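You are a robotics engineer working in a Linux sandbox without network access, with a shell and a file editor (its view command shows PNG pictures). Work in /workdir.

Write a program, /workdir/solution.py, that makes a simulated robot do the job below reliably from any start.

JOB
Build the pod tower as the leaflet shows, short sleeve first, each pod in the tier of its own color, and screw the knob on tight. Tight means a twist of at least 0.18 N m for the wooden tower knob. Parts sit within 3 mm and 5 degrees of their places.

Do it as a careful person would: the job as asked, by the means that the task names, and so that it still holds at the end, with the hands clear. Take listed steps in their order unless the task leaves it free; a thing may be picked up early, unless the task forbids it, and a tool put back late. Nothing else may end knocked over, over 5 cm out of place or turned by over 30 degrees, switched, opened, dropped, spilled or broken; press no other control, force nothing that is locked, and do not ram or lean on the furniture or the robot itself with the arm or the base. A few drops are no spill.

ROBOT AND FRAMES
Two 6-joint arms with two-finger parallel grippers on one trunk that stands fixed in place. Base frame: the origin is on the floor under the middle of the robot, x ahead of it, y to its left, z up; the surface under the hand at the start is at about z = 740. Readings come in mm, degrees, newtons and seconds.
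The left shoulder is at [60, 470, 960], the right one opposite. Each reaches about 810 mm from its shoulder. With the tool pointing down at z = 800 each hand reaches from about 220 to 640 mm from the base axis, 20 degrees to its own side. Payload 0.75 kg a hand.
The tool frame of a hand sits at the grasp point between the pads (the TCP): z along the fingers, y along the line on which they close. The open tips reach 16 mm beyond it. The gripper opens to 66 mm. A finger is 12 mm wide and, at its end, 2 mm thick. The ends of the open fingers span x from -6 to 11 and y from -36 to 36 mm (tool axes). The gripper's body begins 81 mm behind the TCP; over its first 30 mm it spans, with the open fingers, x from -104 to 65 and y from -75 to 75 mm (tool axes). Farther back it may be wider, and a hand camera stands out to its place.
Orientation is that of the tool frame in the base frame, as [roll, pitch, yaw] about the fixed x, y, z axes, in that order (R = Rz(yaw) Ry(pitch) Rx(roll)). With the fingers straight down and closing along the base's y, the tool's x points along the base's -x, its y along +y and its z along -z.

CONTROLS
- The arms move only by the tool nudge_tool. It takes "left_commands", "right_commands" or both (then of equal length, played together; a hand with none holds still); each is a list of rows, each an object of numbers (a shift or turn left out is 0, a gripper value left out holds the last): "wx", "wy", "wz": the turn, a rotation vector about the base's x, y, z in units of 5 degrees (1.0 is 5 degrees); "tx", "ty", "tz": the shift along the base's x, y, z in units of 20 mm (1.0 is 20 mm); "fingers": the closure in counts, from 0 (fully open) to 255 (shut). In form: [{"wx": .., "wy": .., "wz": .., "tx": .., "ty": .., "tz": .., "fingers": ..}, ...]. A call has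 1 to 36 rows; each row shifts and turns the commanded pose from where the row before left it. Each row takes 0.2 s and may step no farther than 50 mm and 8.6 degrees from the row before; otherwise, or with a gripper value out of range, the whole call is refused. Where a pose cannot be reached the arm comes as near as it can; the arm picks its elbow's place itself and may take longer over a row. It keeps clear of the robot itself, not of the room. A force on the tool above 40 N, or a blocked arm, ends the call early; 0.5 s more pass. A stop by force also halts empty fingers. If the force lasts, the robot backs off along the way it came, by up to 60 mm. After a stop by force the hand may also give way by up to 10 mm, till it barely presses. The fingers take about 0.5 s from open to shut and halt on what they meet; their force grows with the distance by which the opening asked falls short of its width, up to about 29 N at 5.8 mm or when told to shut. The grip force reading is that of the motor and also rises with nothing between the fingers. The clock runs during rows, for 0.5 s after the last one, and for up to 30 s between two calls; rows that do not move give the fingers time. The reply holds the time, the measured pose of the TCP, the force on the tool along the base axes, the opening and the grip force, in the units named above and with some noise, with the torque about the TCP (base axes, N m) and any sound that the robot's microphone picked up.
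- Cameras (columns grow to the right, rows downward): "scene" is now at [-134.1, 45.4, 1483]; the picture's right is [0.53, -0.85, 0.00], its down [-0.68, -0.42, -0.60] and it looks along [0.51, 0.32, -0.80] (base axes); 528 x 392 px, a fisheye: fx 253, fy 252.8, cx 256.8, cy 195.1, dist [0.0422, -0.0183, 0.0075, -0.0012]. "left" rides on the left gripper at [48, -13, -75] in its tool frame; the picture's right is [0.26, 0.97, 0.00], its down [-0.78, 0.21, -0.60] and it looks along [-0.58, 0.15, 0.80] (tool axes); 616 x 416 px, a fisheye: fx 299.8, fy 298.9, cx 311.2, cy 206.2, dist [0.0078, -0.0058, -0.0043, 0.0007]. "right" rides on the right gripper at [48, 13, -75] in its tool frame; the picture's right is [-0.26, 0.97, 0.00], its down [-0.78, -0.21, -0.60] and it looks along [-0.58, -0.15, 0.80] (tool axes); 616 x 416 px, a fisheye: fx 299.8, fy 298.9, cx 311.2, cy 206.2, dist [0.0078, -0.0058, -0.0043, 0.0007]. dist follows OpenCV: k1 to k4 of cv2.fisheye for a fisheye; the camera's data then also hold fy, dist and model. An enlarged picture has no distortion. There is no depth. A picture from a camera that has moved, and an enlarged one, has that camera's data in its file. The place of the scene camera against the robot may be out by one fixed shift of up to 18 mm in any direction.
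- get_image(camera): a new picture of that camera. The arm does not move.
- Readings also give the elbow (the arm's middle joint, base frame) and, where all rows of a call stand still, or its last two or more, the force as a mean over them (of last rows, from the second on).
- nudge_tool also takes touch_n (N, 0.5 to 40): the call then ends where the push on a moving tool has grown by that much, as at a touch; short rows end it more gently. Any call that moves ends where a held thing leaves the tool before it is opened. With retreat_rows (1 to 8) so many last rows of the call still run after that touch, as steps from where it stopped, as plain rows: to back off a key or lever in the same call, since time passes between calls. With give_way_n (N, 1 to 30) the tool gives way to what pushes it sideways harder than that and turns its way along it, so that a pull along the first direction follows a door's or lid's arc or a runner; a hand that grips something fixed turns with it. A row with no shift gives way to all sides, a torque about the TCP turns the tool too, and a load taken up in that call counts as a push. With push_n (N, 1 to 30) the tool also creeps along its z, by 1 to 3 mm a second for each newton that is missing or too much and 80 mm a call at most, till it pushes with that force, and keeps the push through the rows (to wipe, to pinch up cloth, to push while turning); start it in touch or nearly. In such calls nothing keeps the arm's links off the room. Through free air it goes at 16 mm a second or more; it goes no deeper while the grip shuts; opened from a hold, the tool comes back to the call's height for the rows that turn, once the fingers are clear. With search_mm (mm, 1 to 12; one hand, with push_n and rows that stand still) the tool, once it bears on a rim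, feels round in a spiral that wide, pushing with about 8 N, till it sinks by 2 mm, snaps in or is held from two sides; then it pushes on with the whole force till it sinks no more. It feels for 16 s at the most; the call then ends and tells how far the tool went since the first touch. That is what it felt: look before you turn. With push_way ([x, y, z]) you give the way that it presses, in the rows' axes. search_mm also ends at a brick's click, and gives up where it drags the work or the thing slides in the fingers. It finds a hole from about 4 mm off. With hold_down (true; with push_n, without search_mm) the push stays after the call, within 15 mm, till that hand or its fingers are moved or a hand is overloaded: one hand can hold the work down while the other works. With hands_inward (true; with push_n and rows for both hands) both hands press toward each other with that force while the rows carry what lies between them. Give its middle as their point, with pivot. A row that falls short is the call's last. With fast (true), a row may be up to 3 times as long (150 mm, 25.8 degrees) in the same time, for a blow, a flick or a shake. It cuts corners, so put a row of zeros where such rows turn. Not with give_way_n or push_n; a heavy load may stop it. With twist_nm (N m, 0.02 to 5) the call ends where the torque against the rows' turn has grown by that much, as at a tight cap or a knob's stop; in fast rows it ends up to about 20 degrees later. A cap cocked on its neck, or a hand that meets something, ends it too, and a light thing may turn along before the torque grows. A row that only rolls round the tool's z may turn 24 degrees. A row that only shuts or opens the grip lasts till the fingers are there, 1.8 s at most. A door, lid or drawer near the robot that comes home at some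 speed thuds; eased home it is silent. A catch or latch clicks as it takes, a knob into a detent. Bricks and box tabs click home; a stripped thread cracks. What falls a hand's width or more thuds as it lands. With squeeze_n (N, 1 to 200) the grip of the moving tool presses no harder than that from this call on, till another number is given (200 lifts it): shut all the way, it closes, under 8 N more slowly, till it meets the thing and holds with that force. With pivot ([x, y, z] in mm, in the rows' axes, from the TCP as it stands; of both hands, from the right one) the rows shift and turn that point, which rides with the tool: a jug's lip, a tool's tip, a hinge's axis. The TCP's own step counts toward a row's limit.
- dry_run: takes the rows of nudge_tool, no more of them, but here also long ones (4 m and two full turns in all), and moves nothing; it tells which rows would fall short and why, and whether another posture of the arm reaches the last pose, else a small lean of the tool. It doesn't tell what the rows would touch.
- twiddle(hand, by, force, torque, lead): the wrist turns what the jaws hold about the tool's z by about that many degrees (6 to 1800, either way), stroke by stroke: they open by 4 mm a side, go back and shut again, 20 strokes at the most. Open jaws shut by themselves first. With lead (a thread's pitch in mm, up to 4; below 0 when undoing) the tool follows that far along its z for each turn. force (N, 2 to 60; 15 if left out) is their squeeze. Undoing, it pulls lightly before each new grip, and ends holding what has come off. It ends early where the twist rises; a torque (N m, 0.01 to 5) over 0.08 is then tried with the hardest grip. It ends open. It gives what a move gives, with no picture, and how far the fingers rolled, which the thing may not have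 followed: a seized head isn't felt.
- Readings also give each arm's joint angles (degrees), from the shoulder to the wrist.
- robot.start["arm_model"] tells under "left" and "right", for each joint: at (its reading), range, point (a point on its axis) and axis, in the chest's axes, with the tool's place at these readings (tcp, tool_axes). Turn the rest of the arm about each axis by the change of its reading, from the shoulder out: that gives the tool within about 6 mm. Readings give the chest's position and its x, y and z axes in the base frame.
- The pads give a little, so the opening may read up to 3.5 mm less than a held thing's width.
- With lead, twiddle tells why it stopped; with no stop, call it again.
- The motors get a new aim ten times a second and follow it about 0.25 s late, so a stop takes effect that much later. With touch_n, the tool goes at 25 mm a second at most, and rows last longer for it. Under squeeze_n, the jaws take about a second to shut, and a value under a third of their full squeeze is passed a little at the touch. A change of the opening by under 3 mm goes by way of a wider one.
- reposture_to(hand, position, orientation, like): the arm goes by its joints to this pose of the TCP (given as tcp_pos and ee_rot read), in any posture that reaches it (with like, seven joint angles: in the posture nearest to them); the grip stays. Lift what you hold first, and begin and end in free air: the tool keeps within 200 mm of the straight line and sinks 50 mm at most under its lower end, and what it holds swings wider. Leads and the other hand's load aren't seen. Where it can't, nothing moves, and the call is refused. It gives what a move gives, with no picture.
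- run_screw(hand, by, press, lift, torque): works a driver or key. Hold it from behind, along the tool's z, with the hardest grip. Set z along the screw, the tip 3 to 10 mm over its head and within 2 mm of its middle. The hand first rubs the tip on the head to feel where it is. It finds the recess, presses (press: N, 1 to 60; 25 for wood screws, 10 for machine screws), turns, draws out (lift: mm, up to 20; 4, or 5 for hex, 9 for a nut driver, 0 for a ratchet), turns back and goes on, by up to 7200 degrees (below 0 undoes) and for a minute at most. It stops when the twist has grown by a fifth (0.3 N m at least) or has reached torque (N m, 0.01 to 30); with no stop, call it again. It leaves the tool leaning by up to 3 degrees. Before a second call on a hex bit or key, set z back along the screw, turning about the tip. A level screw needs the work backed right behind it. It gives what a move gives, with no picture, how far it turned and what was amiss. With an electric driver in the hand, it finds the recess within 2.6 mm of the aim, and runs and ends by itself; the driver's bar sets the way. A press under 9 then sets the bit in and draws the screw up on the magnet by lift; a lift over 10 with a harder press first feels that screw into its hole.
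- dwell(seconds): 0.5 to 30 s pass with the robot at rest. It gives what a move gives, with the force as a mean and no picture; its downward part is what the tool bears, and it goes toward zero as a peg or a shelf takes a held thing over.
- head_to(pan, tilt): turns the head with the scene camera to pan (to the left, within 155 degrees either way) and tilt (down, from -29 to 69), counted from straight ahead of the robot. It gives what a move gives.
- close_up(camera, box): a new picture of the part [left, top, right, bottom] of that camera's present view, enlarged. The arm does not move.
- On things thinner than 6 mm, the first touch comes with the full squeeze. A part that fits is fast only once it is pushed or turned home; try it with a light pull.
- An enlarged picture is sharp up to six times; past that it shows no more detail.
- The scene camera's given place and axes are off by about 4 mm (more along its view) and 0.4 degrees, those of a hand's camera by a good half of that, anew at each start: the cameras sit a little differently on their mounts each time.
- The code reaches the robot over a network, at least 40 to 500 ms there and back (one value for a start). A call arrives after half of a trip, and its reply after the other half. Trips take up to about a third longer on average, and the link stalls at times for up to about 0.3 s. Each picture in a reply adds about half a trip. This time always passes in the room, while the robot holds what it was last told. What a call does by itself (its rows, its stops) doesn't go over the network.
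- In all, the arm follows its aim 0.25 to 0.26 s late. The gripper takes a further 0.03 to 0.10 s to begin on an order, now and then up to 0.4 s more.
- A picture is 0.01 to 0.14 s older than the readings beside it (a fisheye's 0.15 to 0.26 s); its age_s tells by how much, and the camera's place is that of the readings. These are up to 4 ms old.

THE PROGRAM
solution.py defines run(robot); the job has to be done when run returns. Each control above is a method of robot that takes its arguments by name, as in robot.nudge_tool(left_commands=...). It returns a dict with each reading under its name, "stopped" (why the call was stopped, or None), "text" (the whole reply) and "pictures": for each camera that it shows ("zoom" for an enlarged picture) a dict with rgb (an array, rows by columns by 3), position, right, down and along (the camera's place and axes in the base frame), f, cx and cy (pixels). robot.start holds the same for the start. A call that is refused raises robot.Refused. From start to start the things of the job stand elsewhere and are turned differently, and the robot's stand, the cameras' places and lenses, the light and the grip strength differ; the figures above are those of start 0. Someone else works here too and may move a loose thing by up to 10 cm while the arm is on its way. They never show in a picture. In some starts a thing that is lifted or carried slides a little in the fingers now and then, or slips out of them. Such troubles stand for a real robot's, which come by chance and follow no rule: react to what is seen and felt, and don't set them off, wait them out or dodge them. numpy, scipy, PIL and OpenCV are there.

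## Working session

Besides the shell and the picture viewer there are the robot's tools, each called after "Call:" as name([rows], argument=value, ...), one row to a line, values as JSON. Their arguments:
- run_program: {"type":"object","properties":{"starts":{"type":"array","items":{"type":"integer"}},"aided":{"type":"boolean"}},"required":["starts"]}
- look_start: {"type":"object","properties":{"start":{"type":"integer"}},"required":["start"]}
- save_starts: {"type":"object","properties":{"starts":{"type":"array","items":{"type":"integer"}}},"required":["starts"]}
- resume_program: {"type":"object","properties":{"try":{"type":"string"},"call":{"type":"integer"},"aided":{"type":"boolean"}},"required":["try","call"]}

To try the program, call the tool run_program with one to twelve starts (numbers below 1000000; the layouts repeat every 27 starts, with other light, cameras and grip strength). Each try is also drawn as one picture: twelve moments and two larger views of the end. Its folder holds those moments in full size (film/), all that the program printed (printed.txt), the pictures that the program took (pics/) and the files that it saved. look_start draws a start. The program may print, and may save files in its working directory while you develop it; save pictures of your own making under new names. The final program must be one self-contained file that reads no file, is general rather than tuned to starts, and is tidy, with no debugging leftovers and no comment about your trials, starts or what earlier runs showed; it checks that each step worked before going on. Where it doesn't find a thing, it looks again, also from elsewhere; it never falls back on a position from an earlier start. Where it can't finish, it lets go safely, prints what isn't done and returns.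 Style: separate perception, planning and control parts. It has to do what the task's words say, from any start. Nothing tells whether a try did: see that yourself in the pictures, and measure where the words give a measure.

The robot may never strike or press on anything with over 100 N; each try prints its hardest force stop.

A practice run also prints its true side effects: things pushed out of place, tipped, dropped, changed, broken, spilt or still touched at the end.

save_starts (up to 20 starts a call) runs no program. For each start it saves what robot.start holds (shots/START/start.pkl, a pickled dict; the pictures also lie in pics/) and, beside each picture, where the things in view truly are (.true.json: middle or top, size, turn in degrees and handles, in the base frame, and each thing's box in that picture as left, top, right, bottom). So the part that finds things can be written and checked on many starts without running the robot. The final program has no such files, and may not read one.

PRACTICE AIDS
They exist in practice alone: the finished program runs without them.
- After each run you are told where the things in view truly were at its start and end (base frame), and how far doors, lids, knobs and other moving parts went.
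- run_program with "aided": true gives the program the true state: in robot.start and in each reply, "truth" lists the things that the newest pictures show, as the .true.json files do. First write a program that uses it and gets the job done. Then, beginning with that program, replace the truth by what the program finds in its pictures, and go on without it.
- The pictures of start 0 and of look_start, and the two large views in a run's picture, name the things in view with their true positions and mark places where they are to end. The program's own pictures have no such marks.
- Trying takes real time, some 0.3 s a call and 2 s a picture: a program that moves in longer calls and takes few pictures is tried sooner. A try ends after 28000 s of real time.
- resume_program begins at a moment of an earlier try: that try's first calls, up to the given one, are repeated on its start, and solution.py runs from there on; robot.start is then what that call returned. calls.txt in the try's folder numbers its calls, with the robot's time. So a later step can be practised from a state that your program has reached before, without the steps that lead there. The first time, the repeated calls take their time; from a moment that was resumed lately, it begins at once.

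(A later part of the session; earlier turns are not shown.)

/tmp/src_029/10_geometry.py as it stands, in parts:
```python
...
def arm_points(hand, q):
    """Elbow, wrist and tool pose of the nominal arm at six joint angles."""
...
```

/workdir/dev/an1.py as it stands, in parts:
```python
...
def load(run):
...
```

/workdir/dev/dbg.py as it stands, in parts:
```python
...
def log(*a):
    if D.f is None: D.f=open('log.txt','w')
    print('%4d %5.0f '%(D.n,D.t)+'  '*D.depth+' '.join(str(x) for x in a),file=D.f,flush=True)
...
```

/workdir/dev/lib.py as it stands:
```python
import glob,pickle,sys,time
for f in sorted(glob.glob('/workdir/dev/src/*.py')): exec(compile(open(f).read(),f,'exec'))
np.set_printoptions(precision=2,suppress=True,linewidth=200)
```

Call:
run_program(starts=[114,115,116,117,118,119], aided=true)

```text
start 114: the program ran to its end; ended at 1937 s after 604 calls; force stops 0; side effects: none; picture: runs/032_start114/film.png
truly, at the start (base frame, mm): pod tower foot middle [603.0, 44.0, 824.0], turned -82.0 degrees; short spacer sleeve middle [487.0, 234.0, 754.0], turned 162.0 degrees; red tower tier middle [680.0, 221.0, 752.0], turned -87.0 degrees; dark roast pod middle [414.0, 240.0, 762.0], turned -170.0 degrees; dark roast pod middle [692.0, -78.0, 762.0], turned -144.0 degrees; dark roast pod middle [485.0, -204.0, 762.0], turned 71.0 degrees; dark roast pod middle [460.0, 420.0, 762.0], turned -91.0 degrees; long spacer sleeve middle [563.0, 290.0, 767.0], turned 121.0 degrees; green tower tier middle [685.0, -192.0, 752.0], turned -1.0 degrees; decaf pod middle [470.0, -51.0, 762.0], turned -159.0 degrees; decaf pod middle [620.0, 355.0, 762.0], turned -43.0 degrees; decaf pod middle [522.0, 160.0, 762.0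], turned 99.0 degrees; decaf pod middle [490.0, -292.0, 762.0], turned -35.0 degrees; brass ferrule middle [376.0, -76.0, 746.0], turned 113.0 degrees; wooden tower knob middle [393.0, -155.0, 757.0], turned 135.0 degrees
truly, at the end (base frame, mm): pod tower foot middle [433.0, 285.0, 824.0], turned -144.0 degrees; red tower tier middle [433.0, 285.0, 798.0], turned 126.0 degrees; dark roast pod middle [471.0, 370.0, 762.0], turned -169.0 degrees; dark roast pod middle [692.0, -78.0, 762.0], turned -144.0 degrees; dark roast pod middle [485.0, -204.0, 762.0], turned 71.0 degrees; dark roast pod middle [460.0, 420.0, 762.0], turned -91.0 degrees; long spacer sleeve middle [563.0, 290.0, 767.0], turned 121.0 degrees; green tower tier middle [685.0, -192.0, 752.0], turned -1.0 degrees; decaf pod middle [470.0, -51.0, 762.0], turned -159.0 degrees; decaf pod middle [620.0, 355.0, 762.0], turned -43.0 degrees; decaf pod middle [500.0, 334.0, 762.0], turned 179.0 degrees; decaf pod middle [490.0, -292.0, 762.0], turned -35.0 degrees; brass ferrule middle [376.0, -76.0, 746.0], turned 113.0 degrees; wooden tower knob middle [441.0, 322.0, 771.0], turned 70.0 degrees; brown mailer left front ear middle [443.0, -634.0, 741.0], turned to -0.0 degrees (shut 90.0, open 0.0); whole shallot middle [472.0, -451.0, 755.0], turned -20.0 degrees
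truly, parts that move: brown mailer left front ear turns from 90 (shut) to 0 (open) degrees: -0 at the start, -0 to -0 on the way, -0 at the end; brown mailer left inner wall turns from 90 (shut) to 0 (open) degrees: 0 at the start, 0 to 0 on the way, 0 at the end; brown mailer left back ear turns from 90 (shut) to 0 (open) degrees: 0 at the start, 0 to 0 on the way, 0 at the end
Setback: the knob slipped out of the fingers.
Setback: could not find the knob.
Setback: could not lift the red tier.
Setback: could not lift the red tier.
Setback: could not find the red tier.
Setback: could not move freely.
Setback: could not find the red tier.
Setback: could not find the red tier.
Setback: could not find the red tier.
Setback: could not find the red tier.
Stopped: could not find the red tier. Not done: red tier, red pod, long sleeve, green tier, green pod, ferrule, knob, screwing the knob down tight.

start 115: the program ran to its end; ended at 1322 s after 585 calls; force stops 0; side effects: none; picture: runs/032_start115/film.png
truly, at the start (base frame, mm): pod tower foot middle [460.0, -7.0, 824.0], turned -85.0 degrees; short spacer sleeve middle [313.0, -242.0, 754.0], turned 152.0 degrees; red tower tier middle [443.0, 187.0, 752.0], turned -65.0 degrees; dark roast pod middle [338.0, -121.0, 762.0], turned 81.0 degrees; dark roast pod middle [334.0, -320.0, 762.0], turned -124.0 degrees; dark roast pod middle [550.0, -148.0, 762.0], turned 86.0 degrees; dark roast pod middle [445.0, 399.0, 762.0], turned 21.0 degrees; long spacer sleeve middle [270.0, 284.0, 767.0], turned -24.0 degrees; green tower tier middle [452.0, -346.0, 752.0], turned 8.0 degrees; decaf pod middle [300.0, 37.0, 762.0], turned -80.0 degrees; decaf pod middle [498.0, 325.0, 762.0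], turned -88.0 degrees; decaf pod middle [342.0, 326.0, 762.0], turned 2.0 degrees; decaf pod middle [458.0, -145.0, 762.0], turned -174.0 degrees; brass ferrule middle [280.0, 171.0, 746.0], turned 164.0 degrees; wooden tower knob middle [579.0, 49.0, 757.0], turned 33.0 degrees; rosemary carton middle [470.0, -495.0, 751.0], turned -5.0 degrees
truly, at the end (base frame, mm): pod tower foot middle [329.0, -17.0, 824.0], turned -86.0 degrees; red tower tier middle [329.0, -17.0, 794.0], turned -175.0 degrees; dark roast pod middle [292.0, 14.0, 782.0], turned -94.0 degrees; dark roast pod middle [365.0, -48.0, 782.0], turned 126.0 degrees; dark roast pod middle [298.0, -54.0, 782.0], turned 44.0 degrees; dark roast pod middle [360.0, 19.0, 782.0], turned -76.0 degrees; green tower tier middle [328.0, -17.0, 872.0], turned 93.0 degrees; decaf pod middle [365.0, -48.0, 860.0], turned -165.0 degrees; decaf pod middle [292.0, 16.0, 860.0], turned 149.0 degrees; decaf pod middle [361.0, 20.0, 860.0], turned 129.0 degrees; decaf pod middle [297.0, -53.0, 860.0], turned -116.0 degrees; brass ferrule middle [329.0, -17.0, 890.0], turned -2.0 degrees; wooden tower knob middle [263.0, 101.0, 757.0], turned -96.0 degrees; whole shallot middle [322.0, -501.0, 755.0], turned -20.0 degrees; brown mailer left inner wall middle [393.0, -611.0, 741.0], turned to 0.0 degrees (shut 90.0, open 0.0); brown mailer left front ear middle [293.0, -684.0, 741.0], turned to -0.0 degrees (shut 90.0, open 0.0)
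truly, parts that move: brown mailer left inner wall turns from 90 (shut) to 0 (open) degrees: 0 at the start, 0 to 0 on the way, 0 at the end; brown mailer left front ear turns from 90 (shut) to 0 (open) degrees: -0 at the start, -0 to -0 on the way, -0 at the end
Setback: the red pod slipped out of the fingers.
Setback: the knob slipped out of the fingers.
Setback: the knob is no longer where it was.
Setback: could not grip the knob.
Setback: could not grip the knob.
Setback: could not grip the knob.
Setback: could not grip the knob.
Setback: could not grip the knob.
Setback: could not grip the knob.
Stopped: could not grip the knob. Not done: knob, screwing the knob down tight.

start 116: the program ran to its end; ended at 1785 s after 736 calls; force stops 0; side effects: none; picture: runs/032_start116/film.png
truly, at the start (base frame, mm): pod tower foot middle [521.0, 38.0, 824.0], turned 81.0 degrees; short spacer sleeve middle [393.0, 86.0, 754.0], turned -103.0 degrees; red tower tier middle [573.0, 213.0, 752.0], turned 152.0 degrees; dark roast pod middle [296.0, 200.0, 762.0], turned 177.0 degrees; dark roast pod middle [338.0, -298.0, 762.0], turned 102.0 degrees; dark roast pod middle [355.0, -21.0, 762.0], turned -82.0 degrees; dark roast pod middle [532.0, 359.0, 762.0], turned -18.0 degrees; long spacer sleeve middle [362.0, 384.0, 767.0], turned 10.0 degrees; green tower tier middle [575.0, -172.0, 752.0], turned -87.0 degrees; decaf pod middle [459.0, -133.0, 762.0], turned -1.0 degrees; decaf pod middle [334.0, 116.0, 762.0], turned -24.0 degrees; decaf pod middle [428.0, 280.0, 762.0], turned -133.0 degrees; decaf pod middle [530.0, -361.0, 762.0], turned 174.0 degrees; brass ferrule middle [297.0, -234.0, 746.0], turned 30.0 degrees;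 wooden tower knob middle [450.0, 187.0, 757.0], turned 142.0 degrees; whole shallot middle [372.0, -501.0, 755.0], turned -20.0 degrees
truly, at the end (base frame, mm): pod tower foot middle [400.0, 92.0, 824.0], turned 81.0 degrees; red tower tier middle [400.0, 91.0, 794.0], turned 171.0 degrees; dark roast pod middle [438.0, 119.0, 782.0], turned -45.0 degrees; dark roast pod middle [360.0, 62.0, 782.0], turned -133.0 degrees; dark roast pod middle [428.0, 52.0, 782.0], turned 33.0 degrees; dark roast pod middle [372.0, 130.0, 782.0], turned -102.0 degrees; green tower tier middle [400.0, 92.0, 872.0], turned -99.0 degrees; decaf pod middle [429.0, 53.0, 860.0], turned 118.0 degrees; decaf pod middle [372.0, 130.0, 860.0], turned -36.0 degrees; decaf pod middle [362.0, 64.0, 860.0], turned -156.0 degrees; decaf pod middle [439.0, 120.0, 860.0], turned -44.0 degrees; brass ferrule middle [400.0, 91.0, 890.0], turned -70.0 degrees; wooden tower knob middle [400.0, 92.0, 913.0], turned -40.0 degrees; whole shallot middle [372.0, -501.0, 755.0], turned -20.0 degrees; brown mailer left front ear middle [343.0, -684.0, 741.0], turned to -0.0 degrees (shut 90.0, open 0.0); brown mailer left inner wall middle [443.0, -611.0, 741.0], turned to 0.0 degrees (shut 90.0, open 0.0)
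truly, parts that move: brown mailer left front ear turns from 90 (shut) to 0 (open) degrees: -0 at the start, -0 to -0 on the way, -0 at the end; brown mailer left inner wall turns from 90 (shut) to 0 (open) degrees: 0 at the start, 0 to 0 on the way, 0 at the end
Setback: the knob slipped out of the fingers.
Setback: could not find the red pod.
Setback: the red pod slipped out of the fingers.
Setback: could not seat the red pod as it now lies in the fingers.
Setback: the knob slipped out of the fingers.
The tower is built and the knob is tight.

start 117: the program ran to its end; ended at 2197 s after 904 calls; force stops 0; side effects: none; picture: runs/032_start117/film.png
truly, at the start (base frame, mm): pod tower foot middle [553.0, 70.0, 824.0], turned -163.0 degrees; short spacer sleeve middle [434.0, 162.0, 754.0], turned -49.0 degrees; red tower tier middle [587.0, 251.0, 752.0], turned 64.0 degrees; dark roast pod middle [443.0, 272.0, 762.0], turned -100.0 degrees; dark roast pod middle [446.0, -371.0, 762.0], turned -83.0 degrees; dark roast pod middle [281.0, -80.0, 762.0], turned 173.0 degrees; dark roast pod middle [525.0, 377.0, 762.0], turned -82.0 degrees; long spacer sleeve middle [356.0, 16.0, 767.0], turned -120.0 degrees; green tower tier middle [556.0, -141.0, 752.0], turned -104.0 degrees; decaf pod middle [362.0, -57.0, 762.0], turned -145.0 degrees; decaf pod middle [391.0, 354.0, 762.0], turned -62.0 degrees; decaf pod middle [318.0, 142.0, 762.0], turned 157.0 degrees; decaf pod middle [489.0, -265.0, 762.0], turned 43.0 degrees; brass ferrule middle [324.0, -199.0, 746.0], turned 140.0 degrees; wooden tower knob middle [439.0, -109.0, 757.0], turned 58.0 degrees; whole shallot middle [372.0, -451.0, 755.0], turned -20.0 degrees
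truly, at the end (base frame, mm): pod tower foot middle [371.0, 43.0, 824.0], turned -163.0 degrees; red tower tier middle [370.0, 43.0, 794.0], turned 108.0 degrees; dark roast pod middle [392.0, 85.0, 782.0], turned 29.0 degrees; dark roast pod middle [349.0, 1.0, 782.0], turned 136.0 degrees; dark roast pod middle [413.0, 22.0, 782.0], turned 87.0 degrees; dark roast pod middle [328.0, 64.0, 782.0], turned 65.0 degrees; long spacer sleeve middle [370.0, 43.0, 833.0], turned 170.0 degrees; green tower tier middle [371.0, 43.0, 872.0], turned -159.0 degrees; decaf pod middle [327.0, 61.0, 860.0], turned -16.0 degrees; decaf pod middle [390.0, 87.0, 860.0], turned -161.0 degrees; decaf pod middle [351.0, -2.0, 860.0], turned 129.0 degrees; decaf pod middle [414.0, 23.0, 860.0], turned 152.0 degrees; brass ferrule middle [371.0, 42.0, 890.0], turned 28.0 degrees; wooden tower knob middle [401.0, 25.0, 897.0], turned -134.0 degrees; whole shallot middle [372.0, -451.0, 755.0], turned -20.0 degrees; brown mailer left front ear middle [343.0, -634.0, 741.0], turned to -0.0 degrees (shut 90.0, open 0.0)
truly, parts that move: brown mailer left front ear turns from 90 (shut) to 0 (open) degrees: -0 at the start, -0 to -0 on the way, -0 at the end; brown mailer left lid wing turns from 90 (shut) to 0 (open) degrees: 0 at the start, 0 to 0 on the way, 0 at the end; brown mailer left back ear turns from 90 (shut) to 0 (open) degrees: 0 at the start, 0 to 0 on the way, 0 at the end
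Setback: the green pod slipped out of the fingers.
Setback: the long sleeve slipped out of the fingers.
Setback: could not slide the green tier down the post.
Setback: the green pod slipped out of the fingers.
Setback: the knob slipped out of the fingers.
Setback: could not find the knob.
Setback: could not find the knob.
Setback: could not find the knob.
Setback: could not find the knob.
Setback: could not find the knob.
Setback: could not find the knob.
Setback: could not find the knob.
Stopped: could not find the knob. Not done: knob, screwing the knob down tight.

start 118: the program ran to its end; ended at 2074 s after 666 calls; force stops 0; side effects: tower pod00 is still touched; picture: runs/032_start118/film.png
truly, at the start (base frame, mm): pod tower foot middle [548.0, 72.0, 824.0], turned 160.0 degrees; short spacer sleeve middle [312.0, 1.0, 754.0], turned -94.0 degrees; red tower tier middle [586.0, 353.0, 752.0], turned 65.0 degrees; dark roast pod middle [414.0, 232.0, 762.0], turned -81.0 degrees; dark roast pod middle [346.0, -162.0, 762.0], turned 60.0 degrees; dark roast pod middle [430.0, -195.0, 762.0], turned 80.0 degrees; dark roast pod middle [444.0, 393.0, 762.0], turned -178.0 degrees; long spacer sleeve middle [439.0, 72.0, 767.0], turned -102.0 degrees; green tower tier middle [575.0, -181.0, 752.0], turned -30.0 degrees; decaf pod middle [396.0, -66.0, 762.0], turned -134.0 degrees; decaf pod middle [338.0, 428.0, 762.0], turned -13.0 degrees; decaf pod middle [314.0, -85.0, 762.0], turned 103.0 degrees; decaf pod middle [461.0, -332.0, 762.0], turned 160.0 degrees; brass ferrule middle [342.0, -340.0, 746.0], turned 158.0 degrees; wooden tower knob middle [557.0, -54.0, 757.0], turned -168.0 degrees
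truly, at the end (base frame, mm): pod tower foot middle [356.0, 156.0, 824.0], turned 119.0 degrees; short spacer sleeve middle [357.0, 156.0, 768.0], turned 74.0 degrees; red tower tier middle [356.0, 156.0, 794.0], turned -158.0 degrees; dark roast pod middle [400.0, 138.0, 782.0], turned 0.0 degrees; dark roast pod middle [336.0, 113.0, 782.0], turned -32.0 degrees; dark roast pod middle [311.0, 176.0, 782.0], turned 101.0 degrees; long spacer sleeve middle [404.0, 220.0, 760.0], turned -56.0 degrees; green tower tier middle [575.0, -181.0, 752.0], turned -30.0 degrees; decaf pod middle [396.0, -66.0, 762.0], turned -134.0 degrees; decaf pod middle [338.0, 428.0, 762.0], turned -13.0 degrees; decaf pod middle [314.0, -85.0, 762.0], turned 103.0 degrees; decaf pod middle [461.0, -332.0, 762.0], turned 160.0 degrees; brass ferrule middle [342.0, -340.0, 746.0], turned 158.0 degrees; wooden tower knob middle [500.0, 235.0, 757.0], turned 117.0 degrees; whole shallot middle [372.0, -451.0, 755.0], turned -20.0 degrees; brown mailer left front ear middle [343.0, -634.0, 741.0], turned to -0.0 degrees (shut 90.0, open 0.0)
truly, parts that move: brown mailer left lid wing turns from 90 (shut) to 0 (open) degrees: 0 at the start, 0 to 0 on the way, 0 at the end; brown mailer left front ear turns from 90 (shut) to 0 (open) degrees: -0 at the start, -0 to -0 on the way, -0 at the end
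Setback: the long sleeve slipped out of the fingers.
Setback: the short sleeve slipped out of the fingers.
Setback: the short sleeve is no longer where it was.
Setback: the red pod is no longer where it was.
Setback: the red pod slipped out of the fingers.
Setback: the red pod slipped out of the fingers.
Setback: could not find the red pod.
Setback: could not find the red pod.
Setback: could not find the red pod.
Setback: could not find the red pod.
Setback: could not find the red pod.
Setback: could not find the red pod.
Setback: could not find the red pod.
Setback: could not find the red pod.
Setback: could not find the red pod.
Stopped: could not find the red pod. Not done: red pod, long sleeve, green tier, green pod, ferrule, knob, screwing the knob down tight.

start 119: the program ran to its end; ended at 1431 s after 650 calls; force stops 0; side effects: none; picture: runs/032_start119/film.png
truly, at the start (base frame, mm): pod tower foot middle [583.0, 76.0, 824.0], turned -79.0 degrees; short spacer sleeve middle [356.0, 133.0, 754.0], turned 38.0 degrees; red tower tier middle [599.0, 320.0, 752.0], turned -149.0 degrees; dark roast pod middle [392.0, 243.0, 762.0], turned 90.0 degrees; dark roast pod middle [401.0, -134.0, 762.0], turned 3.0 degrees; dark roast pod middle [507.0, -230.0, 762.0], turned 175.0 degrees; dark roast pod middle [466.0, 362.0, 762.0], turned 136.0 degrees; long spacer sleeve middle [483.0, 189.0, 767.0], turned 51.0 degrees; green tower tier middle [580.0, -80.0, 752.0], turned 91.0 degrees; decaf pod middle [393.0, -246.0, 762.0], turned -82.0 degrees; decaf pod middle [366.0, 327.0, 762.0], turned -12.0 degrees; decaf pod middle [440.0, 109.0, 762.0], turned -73.0 degrees; decaf pod middle [333.0, 60.0, 762.0], turned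 140.0 degrees; brass ferrule middle [469.0, -81.0, 746.0], turned 171.0 degrees; wooden tower knob middle [449.0, 13.0, 757.0], turned 27.0 degrees; whole shallot middle [372.0, -451.0, 755.0], turned -20.0 degrees
truly, at the end (base frame, mm): pod tower foot middle [384.0, 74.0, 824.0], turned -80.0 degrees; red tower tier middle [384.0, 74.0, 794.0], turned -170.0 degrees; dark roast pod middle [411.0, 113.0, 782.0], turned -138.0 degrees; dark roast pod middle [356.0, 34.0, 782.0], turned 135.0 degrees; dark roast pod middle [423.0, 46.0, 782.0], turned 155.0 degrees; dark roast pod middle [344.0, 100.0, 782.0], turned 58.0 degrees; long spacer sleeve middle [384.0, 74.0, 833.0], turned 69.0 degrees; green tower tier middle [384.0, 73.0, 872.0], turned -170.0 degrees; decaf pod middle [422.0, 46.0, 860.0], turned 112.0 degrees; decaf pod middle [355.0, 34.0, 860.0], turned -117.0 degrees; decaf pod middle [344.0, 101.0, 860.0], turned -151.0 degrees; decaf pod middle [412.0, 112.0, 860.0], turned -101.0 degrees; brass ferrule middle [384.0, 73.0, 890.0], turned 152.0 degrees; wooden tower knob middle [384.0, 74.0, 913.0], turned -138.0 degrees; whole shallot middle [372.0, -451.0, 755.0], turned -20.0 degrees; brown mailer left front ear middle [343.0, -634.0, 741.0], turned to -0.0 degrees (shut 90.0, open 0.0)
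truly, parts that move: brown mailer left front ear turns from 90 (shut) to 0 (open) degrees: -0 at the start, -0 to -0 on the way, -0 at the end
Setback: the green pod slipped out of the fingers.
Setback: the red pod slipped out of the fingers.
Setback: the red pod is no longer where it was.
Setback: could not move freely.
Setback: the long sleeve slipped out of the fingers.
Setback: the green pod slipped out of the fingers.
The tower is built and the knob is tight.
```

```bash
cd /workdir/runs; grep -vE "settle|glide|lower  => True|fingers  =>" 032_start114/log.txt | sed -n '3,75p' | cut -c1-260
```

```text
  48   141 plan_nearing  => T(green pod@[521.  157.5 740. ] tilt0 cost0.0 Pl(left table [480. 320. 740.] rel0)) 
  48   141 pick T(green pod@[521.  157.5 740. ] tilt0 cost0.0 Pl(left table [480. 320. 740.] rel0))
  52   163   sight_part green pod@[521.  157.5 740. ] => 0.94 moved [ 0.4 -0.   1.1] err [-0.6 -2.6  1.1] 
  64   177 place Pl(left table [480. 320. 740.] rel0)
  66   182   sight_load  => 0.99 moved [ 0.8 -0.3 -0.2] turned [-0.  0.  0.] err [-0.2 -2.3  1.2] lean 0.1/1 
  75   195 survey  => tower 1 loose 14 missing [] | foot err [-3.1 -3.1  0. ] yaw -0.1 skews [] 
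  75   195 choose_site  => Site([460. 135. 740.] left ['short sleeve']) 
  75   195 plan_nearing  => T(short sleeve@[485.3 230.2 740. ] tilt0 cost0.0 Pl(left table [540. 380. 740.] rel0)) 
  75   195 pick T(short sleeve@[485.3 230.2 740. ] tilt0 cost0.0 Pl(left table [540. 380. 740.] rel0))
  78   203   sight_part short sleeve@[485.3 230.2 740. ] => 0.80 moved [ 2.3 -0.7 -1.8] err [ 0.5 -4.4 -1.8] 
  84   212 place Pl(left table [540. 380. 740.] rel0)
  86   215   sight_load  => 0.95 moved [ 1.1  0.6 -2.3] turned [-0.1 -0.2  0. ] err [ 1.1 -2.2  0.3] 
  95   229 survey  => tower 1 loose 14 missing [] | foot err [-3.1 -3.1  0. ] yaw -0.1 skews [] 
  95   229 choose_site  => Site([460. 135. 740.] left []) 
  95   229 drag Site([460. 135. 740.] left [])
  98   237   sight_part foot@[599.9  40.9 740. ] => 0.88 moved [ 1.5 -0.5 -1. ] err [-1.2 -3.6 -1. ] yaw -0.4 
 104   250   haul  => miss [ 3.6  0.2 -1. ] 
 111   259 survey  => tower 1 loose 14 missing [] | foot err [-2.4 -3.3  0. ] yaw -0.3 skews [] 
 111   259 choose_site  => Site([463.6 134.7 740. ] None []) 
 111   259 plan_nearing  => None (4s)
 111   259 plan_nearing  => T(knob@[ 391.8 -157.   740. ] tilt40 cost1.1 Pl(left table [540. 460. 740.] rel0)) 
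 111   259 pick T(knob@[ 391.8 -157.   740. ] tilt40 cost1.1 Pl(left table [540. 460. 740.] rel0))
 114   273   sight_part knob@[ 391.8 -157.   740. ] => 0.90 moved [ 0.5 -1.4 -1.4] err [-0.7 -3.4 -1.4] 
 119   286 FUMBLE over foot@[463.6 134.7 740. ] from [438.8 158.6 936.1]
 120   288   NOTE heard thud
 121   289 SETBACK the knob slipped out of the fingers
 125   293 survey  => tower 1 loose 13 missing ['knob'] | foot err [-2.3 -3.3  0. ] yaw -0.3 skews [] | TRUE knob [([438.0, 162.0, 771.0], 0)] suspects 2 (16s)
 125   293 seek knob
 125   293   inspect [580.2 441.5]
 125   293     find_stray  => 0.42 knob@[443.1 160.8 746.1] err [ 5.  -1.1 -7.9] places 2 (2s)
 125   293   inspect [875.9 500.3]
 134   329     find_stray  => 0.05 knob@[ 369.1 -104.6  744.8] err [ -52.  -265.1  -25.1] lean 86.0/0 places 1 (6s)
 173   464   SETBACK could not find the knob
 177   477 survey  => tower 1 loose 13 missing ['knob'] | foot err [-2.3 -3.4  0. ] yaw -0.3 skews [] | TRUE knob [([438.0, 162.0, 771.0], 0)] (15s)
 177   477 choose_site  => Site([463.7 134.6 740. ] None []) 
 177   477 plan_nearing  => None (4s)
 177   477 pick T(short sleeve@[539.8 379.5 740. ] tilt40 cost2.1 Pl(left post [463.7 134.6 754. ] rel40))
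 180   505   sight_part short sleeve@[539.8 379.5 740. ] => 0.91 moved [ 1.4 -1.  -0.6] err [ 0.1 -4.5 -0.6] 
 184   512 place Pl(left post [463.7 134.6 754. ] rel40)
 191   528   sight_load  => 0.89 moved [-0.3  1.3 -0.9] turned [ 0.2  1.4 -0.1] err [-0.6 -2.1  0.1] lean 1.0/0 
 191   528   sight_tower  => 0.82 tip moved [ 0.9  0.  -0.2] yaw 0.1 err [-1.5 -3.3 -0.2] yaw -0.2 
 197   534   sight_load  => 0.95 moved [-0.1 -0.2  0.3] turned [ 0.1  0.5 -0. ] err [-0.9 -2.  -0.6] lean 1.1/1 
 205   551   seating  => 0.87 moved [ 0.2 -0.1  0.3] yaw -0.0 err [-1.8 -2.7  0.3] 
 205   551 survey  => tower 2 loose 12 missing ['knob'] | foot err [-2.  -3.6  0. ] yaw -0.2 skews [] | TRUE knob [([438.0, 162.0, 771.0], 0)] (14s)
 205   551 pick T(red tier@[679.1 217.9 740. ] tilt40 cost1.7 Pl(left post [464.  134.4 782. ] rel10))
 208   571   sight_part red tier@[679.1 217.9 740. ] => 0.83 moved [ 0.4 -0.4  0.7] err [-0.5 -3.5  0.7] yaw -0.2 
 212   578 place Pl(left post [464.  134.4 782. ] rel10)
 218   591   sight_load  => 0.76 moved [-0.5 -0.2 -0.5] turned [-0.1 -0.1 -0.3] err [-0.3 -2.6  1.5] yaw 0.0 
 218   591   sight_tower  => 0.64 tip moved [ 1.6  1.3 -0. ] yaw 0.0 err [-0.4 -2.2 -0. ] yaw -0.2 
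 225   598   sight_load  => 0.76 moved [-0.1  0.1 -0.1] turned [-0.  -0.1  0. ] err [-0.6 -3.   0.9] yaw 0.4 lean 0.5/0 
 226   601     STOP stopped in row 8 (left hand): the force on the tool changed by as much as was asked; the commanded pose now lies on the row's line, as far along as the tool got
 226   601   lower  => False miss [ 2.3 -1.7 88.4] F [-1.0, 0.4, 0.6] 
 235   617   seating  => 0.77 moved [-0.3  0.5  3.3] yaw -0.1 err [-0.3 -3.  -0.7] yaw -0.5 lean 3.1/4 
 235   617 survey  => tower 2 loose 12 missing ['knob'] | foot err [-0.5 -3.1  0. ] yaw -0.4 skews [] | TRUE knob [([438.0, 162.0, 771.0], 0)] | FALLEN red tier@[465.1 135.4 785.3] lean 3 suspects 1 (13s)
 235   617 plan_nearing  => T(red tier@[465.1 135.4 785.3] tilt39 cost1.0 Pl(left table [580. 520. 740.] rel0)) 
 235   617 pick T(red tier@[465.1 135.4 785.3] tilt39 cost1.0 Pl(left table [580. 520. 740.] rel0))
 238   637   sight_part red tier@[465.1 135.4 785.3] => 0.84 moved [-0.7 -0.4  1.6] err [-0.9 -3.5  0.8] yaw -0.3 lean 4.1/4 
 248   649   STOP stopped in row 8 (left hand): the arm was blocked; the commanded pose is now the measured one
 248   649   SETBACK could not lift the red tier
 249   651   STOP stopped in row 6 (left hand): the arm was blocked; the commanded pose is now the measured one
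 249   651   SETBACK the red tier slipped out of the fingers
 253   655 survey  => tower 2 loose 11 missing ['red tier', 'knob'] | foot err [ 18.5 -59.1   0. ] yaw 23.6 skews [] | TRUE knob [([432.0, 228.0, 771.0], 1)] | TRUE red tier [([447.0, 194.0, 798.0], 4)] suspects 3 (23s)
 253   655 seek red tier
 253   655   inspect [541.7 433.4]
 263   707     find_stray  => 0.79 red tier@[446.  191.6 787. ] err [-0.6 -3.2  0.9] yaw -0.0 lean 4.4/4 places 7 (183s)
 263   707     find_stray  => 0.12 knob@[402.8 173.6 824.9] err [-37.5 -54.5  39.1] lean 150.9/1 places 7 (24s)
 267   743 survey  => tower 2 loose 12 missing ['knob'] | foot err [-1.1 -3.1  0. ] yaw 0.4 skews [] | TRUE knob [([432.0, 228.0, 771.0], 1)] | FALLEN red tier@[445.6 191.4 787. ] lean 4 suspects 2 (16s)
 267   743 plan_nearing  => T(red tier@[445.6 191.4 787. ] tilt43 cost1.0 Pl(left table [580. 520. 740.] rel0)) 
 267   743 pick T(red tier@[445.6 191.4 787. ] tilt43 cost1.0 Pl(left table [580. 520. 740.] rel0))
 270   768   sight_part red tier@[445.6 191.4 787. ] => 0.84 moved [ 0.3  0.2 -0.3] err [-0.6 -3.2  0.6] yaw -0.1 lean 4.3/4 
 274   774   STOP stopped in row 8 (left hand): the arm was blocked; the commanded pose is now the measured one
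 274   774   SETBACK could not lift the red tier
 275   776   STOP stopped in row 7 (left hand): the arm was blocked (hand on something outside); the commanded pose is now the measured one
```

```bash
cd /workdir/runs; grep -vE "settle|glide|lower  => True|fingers  =>" 032_start114/log.txt | sed -n '76,100p' | cut -c1-230; echo ======; grep -A36 "FUMBLE.*" 032_start115/log.txt | tail -37 | grep -v "glide|lower  => True" | cut -c1-230
```

```text
 275   776   SETBACK could not move freely
 276   778   STOP stopped in row 6 (left hand): the held thing left the tool; the commanded pose is now the measured one
 276   778   SETBACK the red tier slipped out of the fingers
 280   783 survey  => tower 2 loose 10 missing ['red tier', 'green pod', 'knob'] | foot err [ 12.9 -94.1   0. ] yaw 38.4 skews [] | TRUE green pod [([500.0, 334.0, 762.0], 0)] | TRUE knob [([441.0, 322.0, 771.0], 0)] | TRUE red ti
 280   783 seek green pod
 280   783   inspect [441.1 446.9]
 289   827     find_stray  => 0.20 red tier@[407.3 272.1 834. ] err [-35.1 -17.7  41.7] yaw 11.7 lean 61.6/4 places 3 (97s)
 289   827     find_stray  => 0.08 green pod@[376.5 285.8 858.2] err [-127.1  -52.5   74.9] lean 165.2/0 places 3 (18s)
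 289   827     find_stray  => 0.13 knob@[377.9 274.6 834.3] err [-63.1 -40.6  78.9] lean 23.6/0 places 2 (12s)
 289   827   inspect [101.2 730.9]
 299   882     find_stray  => 0.24 red tier@[142.5 581.7 784.4] err [-299.9  296.7   -6.1] yaw -33.8 lean 51.2/4 places 2 (53s)
 299   882     find_stray  => 0.08 green pod@[181.3 645.7 756.6] err [-326.4  291.1   -5.4] lean 89.9/0 places 2 (12s)
 299   882     find_stray  => 0.11 knob@[137.4 617.3 754. ] err [-293.9  309.3  -16.8] lean 89.2/0 places 1 (7s)
 299   882   inspect [429.4 410.8]
 308   926     find_stray  => 0.18 red tier@[384.3 271.4 868.2] err [-58.5  -9.9  76.1] yaw 15.8 lean 60.4/4 places 3 (95s)
 308   926     find_stray  => 0.08 green pod@[359.1 251.2 891.7] err [-140.7  -63.2  139.7] lean 62.7/0 places 3 (18s)
 308   926     find_stray  => 0.11 knob@[394.1 240.1 888.3] err [-49.5 -67.5 108.7] lean 120.7/0 places 3 (17s)
 308   926   inspect [563.9 437.5]
 317   973     find_stray  => 0.26 red tier@[382.9 203.  784.7] err [-41.3 -75.6  -8.3] yaw 26.4 lean 65.6/4 places 3 (85s)
 317   973     find_stray  => 0.06 green pod@[474.8 184.1 766.9] err [ -40.3 -133.8    4.1] lean 91.9/0 places 3 (16s)
 317   973     find_stray  => 0.09 knob@[441.7 207.7 781.3] err [   3.6 -123.8   -3.5] lean 144.2/0 places 3 (14s)
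 331  1065 survey  => tower 2 loose 11 missing ['red tier', 'knob'] | foot err [ 12.9 -94.1   0. ] yaw 38.4 skews [] | TRUE knob [([441.0, 322.0, 771.0], 0)] | TRUE red tier [([433.0, 285.0, 798.0], 4)] suspects 1 (16s)
 331  1065 seek red tier
 331  1065   inspect [101.2 730.5]
 340  1101     find_stray  => 0.26 red tier@[142.8 579.3 784.7] err [-299.6  294.3   -5.8] yaw -34.9 lean 51.3/4 places 2 (54s)
======
 475   995 FUMBLE over foot@[329.2 -22.6 740. ] from [358.8 -25.1 937.2]
 477   997 fingers  => 0.0 
 477   997 SETBACK the knob slipped out of the fingers
 481  1002 survey  => tower 14 loose 1 missing [] | foot err [ 0.7 -5.5  0. ] yaw -0.8 skews ['1.4/1.0', '-0.1/-1.0'] | BAD [('knob', 'err [ 120.1    4.2 -138.5] lean 135.0/90')] | FALLEN knob@[469.1  26.8 772.5] lean 135 suspects
 481  1002 plan_nearing  => T(knob@[469.1  26.8 772.5] tilt14 cost3.5 Pl(left table [ 271.5 -205.3  757. ] rel0)) (17s)
 481  1002 pick T(knob@[469.1  26.8 772.5] tilt14 cost3.5 Pl(left table [ 271.5 -205.3  757. ] rel0))
 484  1038   sight_part knob@[469.1  26.8 772.5] => 0.00 moved [ 4.5 -4.5  0. ] err [ 124.6   -0.3 -138.5] lean 135.0/90 
 484  1038   SETBACK the knob is no longer where it was
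 488  1044 survey  => tower 14 loose 0 missing ['knob'] | foot err [ 0.7 -5.5  0. ] yaw -0.8 skews ['1.3/1.0', '-0.1/-1.0'] | TRUE knob [([361.0, 22.0, 899.0], 90)] suspects 5 (11s)
 488  1044 seek knob
 488  1044   inspect [723.1 402.1]
 498  1078     find_stray  => 0.72 knob@[358.1   0.1 897.7] err [ 1.1 -5.4 -1.2] lean 89.5/90 places 4 (22s)
 502  1104 survey  => tower 14 loose 1 missing [] | foot err [ 0.7 -5.5  0. ] yaw -0.7 skews ['1.2/1.0', '-0.2/-1.0'] | FALLEN knob@[358.7  -0.1 897.7] lean 90 suspects 4 (2s)
 502  1104   plan_standing  => T(knob@[358.7  -0.1 897.7] tilt50 cost1.1 Pl(left table [260. 100. 740.] rel0)) (25s)
 502  1104 plan_nearing  => T(knob@[358.7  -0.1 897.7] tilt50 cost1.1 Pl(left table [260. 100. 740.] rel0)) (53s)
 502  1104 pick T(knob@[358.7  -0.1 897.7] tilt50 cost1.1 Pl(left table [260. 100. 740.] rel0))
 505  1140   sight_part knob@[358.7  -0.1 897.7] => 0.82 moved [-0.8 -0.4  0.1] err [ 1.1 -6.  -1.1] lean 89.5/90 
 507  1144   settle  => True miss [ 0.7 -0.5 -0.4] 
 508  1145   fingers  => 32.4 
 509  1148 place Pl(left table [260. 100. 740.] rel0)
 512  1156   sight_load  => 0.96 moved [-0.9 -0.6 -0.3] turned [ 0.3 -0.6 -0.3] err [ 0.7 -4.9  1.2] lean 0.7/1 
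 513  1160   settle  => True miss [-1.   0.7  0.1] 
 514  1162   lower  => True miss [ 2.2 -2.4  1.9] F [-2.0, 3.4, 6.4] 
 521  1173 survey  => tower 14 loose 1 missing [] | foot err [ 0.8 -5.6  0. ] yaw -0.6 skews ['1.0/1.0', '-0.3/-1.0'] suspects 6 (2s)
 521  1173 plan_nearing  => T(knob@[261.3  98.7 740. ] tilt25 cost2.4 Pl(right table [ 280. -180.  740.] rel0)) 
 521  1173 pick T(knob@[261.3  98.7 740. ] tilt25 cost2.4 Pl(right table [ 280. -180.  740.] rel0))
 524  1184   sight_part knob@[261.3  98.7 740. ] => 0.83 moved [ 4.5 -0.5 -0.8] err [ 2.7 -2.8 -0.8] 
 525  1186   NOTE right hand out of reach, approached as far as the arm can row 6 (row 6: the arm would meet the robot's body; short by 5.0 mm and 0.0 degrees)
 528  1190   SETBACK could not grip the knob
 532  1197 survey  => tower 14 loose 1 missing [] | foot err [ 0.8 -5.6  0. ] yaw -0.6 skews ['1.0/1.0', '-0.3/-1.0'] suspects 6 (3s)
 532  1197 plan_nearing  => T(knob@[261.5  98.5 740. ] tilt25 cost2.0 Pl(right table [ 280. -180.  740.] rel0)) 
 532  1197 pick T(knob@[261.5  98.5 740. ] tilt25 cost2.0 Pl(right table [ 280. -180.  740.] rel0))
 535  1209   sight_part knob@[261.5  98.5 740. ] => 0.85 moved [ 4.1 -0.6 -0.7] err [ 2.6 -3.1 -0.7] 
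 536  1211   NOTE right hand out of reach, approached as far as the arm can row 5 (row 5: the arm would meet the robot's body; short by 5.0 mm and 0.0 degrees)
 539  1215   SETBACK could not grip the knob
 543  1222 survey  => tower 14 loose 1 missing [] | foot err [ 0.7 -5.6  0. ] yaw -0.8 skews ['1.2/1.0', '-0.2/-1.0'] suspects 6 (2s)
 543  1222 plan_nearing  => T(knob@[261.6  98.2 740. ] tilt25 cost2.8 Pl(right table [ 280. -180.  740.] rel0)) 
```

```bash
cd /workdir/runs; awk '/FUMBLE/{c++} c>=4' 032_start117/log.txt | grep -vE "settle|glide|lower  => True|fingers  =>" | head -22 | cut -c1-230; echo =====; grep -vE "settle|glide|lower  => True|fingers  =>|sight_load|sight_tower|choose_site" 032_start118/log.txt | awk '/FUMBLE/{c++} c>=1' | head -64 | cut -c1-250
```

```text
 585  1286 FUMBLE over foot@[367.   44.1 740. ] from [379.3  34.7 945.4]
 587  1288 SETBACK the knob slipped out of the fingers
 591  1293 survey  => tower 14 loose 0 missing ['knob'] | foot err [-3.5  0.9 -0. ] yaw 0.1 skews ['0.9/1.0', '4.5/4.0'] | TRUE knob [([401.0, 25.0, 897.0], 70)] suspects 4 (2s)
 591  1293 seek knob
 591  1293   inspect [629.6 418.5]
 601  1320     find_stray  => 0.21 knob@[381.8  90.3 896.7] err [-11.5  61.6 -15. ] lean 150.2/70 places 2 (11s)
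 601  1320   inspect [671.4 382.8]
 611  1361     find_stray  => 0.40 knob@[386.6  80.1 896.3] err [-13.8  55.3 -17.6] lean 177.7/70 places 3 (18s)
 611  1361   inspect [644.3 508.6]
 622  1414     find_stray  => 0.31 knob@[328.8  98.4 815.7] err [-67.   57.3 -80.4] lean 86.8/70 places 6 (26s)
 622  1414   inspect [720.  475.7]
 633  1471     find_stray  => 0.24 knob@[335.6  -6.1 886.7] err [-59.2 -22.1 -23.3] lean 139.9/70 places 2 (13s)
 669  1582   SETBACK could not find the knob
 673  1587 survey  => tower 14 loose 0 missing ['knob'] | foot err [-3.5  0.9 -0. ] yaw 0.0 skews ['0.7/1.0', '4.5/4.0'] | TRUE knob [([401.0, 25.0, 897.0], 70)] (2s)
 673  1587 seek knob
 708  1684   SETBACK could not find the knob
 712  1688 survey  => tower 14 loose 0 missing ['knob'] | foot err [-3.5  0.9 -0. ] yaw 0.0 skews ['0.7/1.0', '4.6/4.0'] | TRUE knob [([401.0, 25.0, 897.0], 70)] (2s)
 712  1688 seek knob
 747  1786   SETBACK could not find the knob
 751  1790 survey  => tower 14 loose 0 missing ['knob'] | foot err [-3.5  0.9 -0. ] yaw 0.0 skews ['0.7/1.0', '4.6/4.0'] | TRUE knob [([401.0, 25.0, 897.0], 70)] (2s)
 751  1790 seek knob
 786  1888   SETBACK could not find the knob
=====
  61   230 FUMBLE over foot@[548.3  76.3 740. ] from [517.2 119.2 851.2]
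  63   233 SETBACK the long sleeve slipped out of the fingers
  68   244 survey  => tower 1 loose 14 missing [] | foot err [ 0.3  4.3 -0. ] yaw 0.6 skews [] | BAD [('long sleeve', 'err [ 281.7 -247.1  -30.5] lean 90.0/0')] | FALLEN long sleeve@[ 794.1 -159.7  750.5] lean 90 suspects 4 (9s)
  68   244 drag Site([370.  90. 740.] left [])
  71   263   sight_part foot@[548.3  76.3 740. ] => 0.81 moved [ 1.7  0.6 -0.8] err [ 1.9  5.1 -0.8] yaw 0.6 
  77   281   haul  => miss [-4.2 -1.4 -0.8] 
  84   293 survey  => tower 1 loose 14 missing [] | foot err [ 2.1  3.8 -0. ] yaw -0.1 skews [] | BAD [('long sleeve', 'err [ 463.2 -260.   -30.5] lean 90.0/0')] | FALLEN long sleeve@[ 793.7 -159.6  750.5] lean 90 suspects 10 (2s)
  84   293 plan_nearing  => T(knob@[559.  -50.4 740. ] tilt40 cost1.5 Pl(left table [500. 240. 740.] rel0)) 
  84   293 pick T(knob@[559.  -50.4 740. ] tilt40 cost1.5 Pl(left table [500. 240. 740.] rel0))
  87   307   sight_part knob@[559.  -50.4 740. ] => 0.91 moved [ 1.6 -0.2 -0.6] err [ 3.7  3.3 -0.6] 
  91   317 place Pl(left table [500. 240. 740.] rel0)
 102   342 survey  => tower 1 loose 14 missing [] | foot err [ 2.1  3.8 -0. ] yaw -0.1 skews [] | BAD [('long sleeve', 'err [ 462.7 -259.9  -30.5] lean 90.0/0')] | FALLEN long sleeve@[ 793.3 -159.6  750.5] lean 90 suspects 12 (2s)
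 102   342   plan_standing  => None 
 102   342 plan_nearing  => None 
 102   342 pick T(short sleeve@[313.8   4.3 740. ] tilt30 cost2.4 Pl(left post [367.1  87.8 754. ] rel54))
 105   359   sight_part short sleeve@[313.8   4.3 740. ] => 0.87 moved [ 0.5  0.5 -0.1] err [ 2.3  3.7 -0.1] 
 109   368 place Pl(left post [367.1  87.8 754. ] rel54)
 123   399     STOP stopped in row 14 (left hand): the force on the tool changed by as much as was asked; the commanded pose now lies on the row's line, as far along as the tool got
 123   399   lower  => False miss [ 0.1  0.3 45.6] F [0.1, 0.4, 3.4] 
 124   401   SETBACK the short sleeve slipped out of the fingers
 126   407   STOP stopped in row 7 (left hand): the held thing left the tool; the commanded pose is now the measured one
 126   407   SETBACK could not move freely
 130   412   seating  => 0.88 moved [ 0.1 -0.4  6.7] yaw 0.0 err [-3.2  2.6  6.7] 
 130   412 survey  => tower 1 loose 14 missing [] | foot err [-2.2  3.  -0. ] yaw 0.4 skews [] | BAD [('long sleeve', 'err [ 409.5 -353.9  -27.5] lean 90.0/52')] | FALLEN long sleeve@[ 793.  -159.5  750.5] lean 90 | FALLEN short sleeve@[353.8 158.6 7
 130   412 pick T(short sleeve@[353.8 158.6 760.7] tilt55 cost2.6 Pl(left post [353.8 159.  754. ] rel14))
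 133   429   sight_part short sleeve@[353.8 158.6 760.7] => 0.43 moved [ 0.9 -4.5 -3.3] err [-2.3 -2.   3.4] 
 133   429   SETBACK the short sleeve is no longer where it was
 137   438   seating  => 0.86 moved [ 0.5 -0.4  0.8] yaw 0.0 err [0.3 3.9 0.8] 
 137   438 survey  => tower 2 loose 13 missing [] | foot err [ 0.8  4.3 -0. ] yaw 0.2 skews [] | BAD [('long sleeve', 'err [ 409.2 -353.9  -27.5] lean 90.0/52')] | FALLEN long sleeve@[ 792.7 -159.5  750.5] lean 90 
 137   438 pick T(red tier@[587.2 357.9 740. ] tilt40 cost1.7 Pl(left post [356.8 160.3 782. ] rel10))
 140   450   sight_part red tier@[587.2 357.9 740. ] => 0.85 moved [0.1 0.5 1.3] err [1.3 5.4 1.3] yaw 0.2 
 149   465 place Pl(left post [356.8 160.3 782. ] rel10)
 170   520   seating  => 0.82 moved [-0.  -0.1  0.2] yaw 0.5 err [2.3 4.  0.2] yaw 0.3 
 170   520 survey  => tower 3 loose 12 missing [] | foot err [ 1.3  4.  -0. ] yaw -0.2 skews ['0.5/0.0'] | BAD [('long sleeve', 'err [ 393.  -352.8   -9.5] lean 90.0/114')] | FALLEN long sleeve@[ 792.6 -159.5  750.5] lean 90 (4s)
 170   520 pick T(red pod@[444.4 397.8 740. ] tilt30 cost0.9 Pl(left tier [344.3 113.8 759. ] rel6))
 173   537   sight_part red pod@[444.4 397.8 740. ] => 0.02 moved [-6.5  7.2  0. ] err [-63.1 -16.    0. ] 
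 173   537   SETBACK the red pod is no longer where it was
 177   545 survey  => tower 3 loose 12 missing [] | foot err [ 1.3  4.  -0. ] yaw -0.8 skews ['1.1/0.0'] | BAD [('long sleeve', 'err [ 392.9 -352.8   -9.5] lean 90.0/114')] | FALLEN long sleeve@[ 792.4 -159.4  750.5] lean 90 suspects 4 (3s)
 177   545 pick T(red pod@[ 348.6 -158.9  740. ] tilt30 cost1.1 Pl(right tier [344.3 113.7 759. ] rel6))
 180   560   sight_part red pod@[ 348.6 -158.9  740. ] => 0.85 moved [-0.5  0.3  0.4] err [2.1 3.4 0.4] 
 184   570   STOP stopped in row 7 (right hand): the held thing left the tool; the commanded pose is now the measured one
 184   570   SETBACK the red pod slipped out of the fingers
 188   576 survey  => tower 3 loose 12 missing [] | foot err [ 1.3  4.  -0. ] yaw -0.3 skews ['0.5/0.0'] | BAD [('long sleeve', 'err [ 392.7 -352.8   -9.5] lean 90.0/114')] | FALLEN long sleeve@[ 792.3 -159.4  750.5] lean 90 | FALLEN red pod@[ 326.9 
 188   576 pick T(red pod@[ 436.9 -193.5  740. ] tilt30 cost1.2 Pl(right tier [344.3 113.8 759. ] rel6))
 192   595   sight_part red pod@[ 436.9 -193.5  740. ] => 0.87 moved [-0.5  0.2  0.1] err [2.4 3.6 0.1] 
 196   604 place Pl(right tier [344.3 113.8 759. ] rel6)
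 212   640   seating  => 0.91 moved [0.2 0.1 0.5] yaw -0.0 err [ 2.3  3.3 -0.5] 
 212   640 survey  => tower 4 loose 11 missing [] | foot err [ 1.5  4.3 -0. ] yaw 0.4 skews ['-0.5/0.0'] | BAD [('long sleeve', 'err [ 391.9 -352.6   -9.5] lean 90.0/114')] | FALLEN long sleeve@[ 791.5 -159.3  750.5] lean 90 | FALLEN red pod@[ 326.9 
 212   640 pick T(red pod@[502.2 425.9 740. ] tilt30 cost1.0 Pl(left tier [311.3 173.6 759. ] rel6))
 215   653   sight_part red pod@[502.2 425.9 740. ] => 0.88 moved [0.3 0.  1.1] err [1.5 4.9 1.1] 
 219   663 place Pl(left tier [311.3 173.6 759. ] rel6)
 232   692   seating  => 0.96 moved [-0.1 -0.  -0.1] yaw -0.0 err [ 2.2  4.4 -1.1] 
 232   692 survey  => tower 5 loose 10 missing [] | foot err [ 1.6  4.5 -0. ] yaw 0.2 skews ['-7.5/-7.0'] | BAD [('long sleeve', 'err [ 391.  -352.5   -9.5] lean 90.0/114')] | FALLEN long sleeve@[ 790.6 -159.1  750.5] lean 90 | FALLEN red pod@[ 326.9
 232   692 pick T(red pod@[464.8 256.2 740. ] tilt20 cost1.1 Pl(left tier [376.6 204.7 759. ] rel6))
 236   709   sight_part red pod@[464.8 256.2 740. ] => 0.85 moved [0.8 0.5 1.7] err [2.6 4.7 1.7] 
 241   724 FUMBLE over foot@[357.6 160.5 740. ] from [337.8 162.4 948.7]
 242   726   NOTE heard thud, thud
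 243   727 SETBACK the red pod slipped out of the fingers
 247   735 survey  => tower 5 loose 9 missing ['red pod'] | foot err [ 1.9  4.4 -0. ] yaw 0.4 skews ['-7.9/-8.0'] | BAD [('long sleeve', 'err [ 390.4 -352.4   -9.5] lean 90.0/114')] | TRUE red pod [([48.0, 100.0, 161.0], 77)] | FALLEN long sleeve@[ 7
 247   735 seek red pod
 247   735   inspect [478.1 440.1]
 256   762     find_stray  => 0.05 red pod@[435.6 259.3 784.4] err [110.3  73.6 -13.1] lean 134.6/0 places 1 (8s)
 256   762   inspect [498.1 392. ]
 266   801     find_stray  => 0.08 red pod@[500.9 239.3 766.7] err [199.8  63.7 -33.8] lean 147.3/0 places 3 (18s)
```

```bash
cd /workdir; cat > /tmp/a.py <<'E'
exec(open('/workdir/dev/dl.py').read())
import re
for f in sorted(glob.glob('/workdir/runs/0[23]*/log.txt')):
    ns=[int(l.split()[0]) for l in open(f) if "robot's body" in l]
    if not ns or not os.path.exists(f[:-7]+'moves.pkl'): continue
    M=pickle.load(open(f[:-7]+'moves.pkl','rb'))
    for n,hand,q0,path,aim,slack,q,*_ in M:
        if n in ns[:3]:
            e,w,t=arm_points(hand,q)
            print(f[14:-8],n,hand,q.round(0),'elbow',e.round(0),'wrist',w.round(0),'tcp',t.p.round(0),'x',t.R[:,0].round(2))
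E
python /tmp/a.py; grep -l dry_run dev/*.py
```

```text
025_start3 83 left [ 83.  30. 107. -48.  59. 131.] elbow [  86.  270. 1190.] wrist [112.  67. 971.] tcp [235.  98. 817.] x [-0.7 -0.2 -0.6]
029_start4 576 right [ 65.  25. 116. -44.  34. -86.] elbow [ 135. -306. 1207.] wrist [ 214. -134.  974.] tcp [ 302. -128.  794.] x [0.9 0.1 0.4]
030_start100 215 left [ 74.  18. 106.  17.  34. -52.] elbow [ 102.  325. 1226.] wrist [ 171.   86. 1058.] tcp [161.   4. 876.] x [ 0.4  0.8 -0.4]
031_start111 79 right [73. 64. 44. -0. 44. -2.] elbow [ 146. -187. 1039.] wrist [230.  86. 950.] tcp [259. 178. 775.] x [-0.2 -0.8 -0.5]
032_start115 525 right [ 79.  60.  46. -22.  68.  87.] elbow [ 116. -186. 1059.] wrist [172.  97. 976.] tcp [244. 109. 790.] x [-0.9  0.  -0.4]
032_start115 536 right [ 79.  59.  47. -22.  68.  87.] elbow [ 115. -187. 1062.] wrist [171.  95. 977.] tcp [242. 104. 790.] x [-0.9  0.  -0.4]
032_start115 547 right [ 79.  59.  47. -22.  67.  86.] elbow [ 116. -187. 1061.] wrist [172.  95. 976.] tcp [244. 107. 790.] x [-0.9  0.  -0.4]
032_start119 332 left [ 75.  25. 116. -87.  53. -52.] elbow [ 107.  297. 1208.] wrist [157. 113. 977.] tcp [328.  87. 878.] x [ 0.5 -0.2  0.9]
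```

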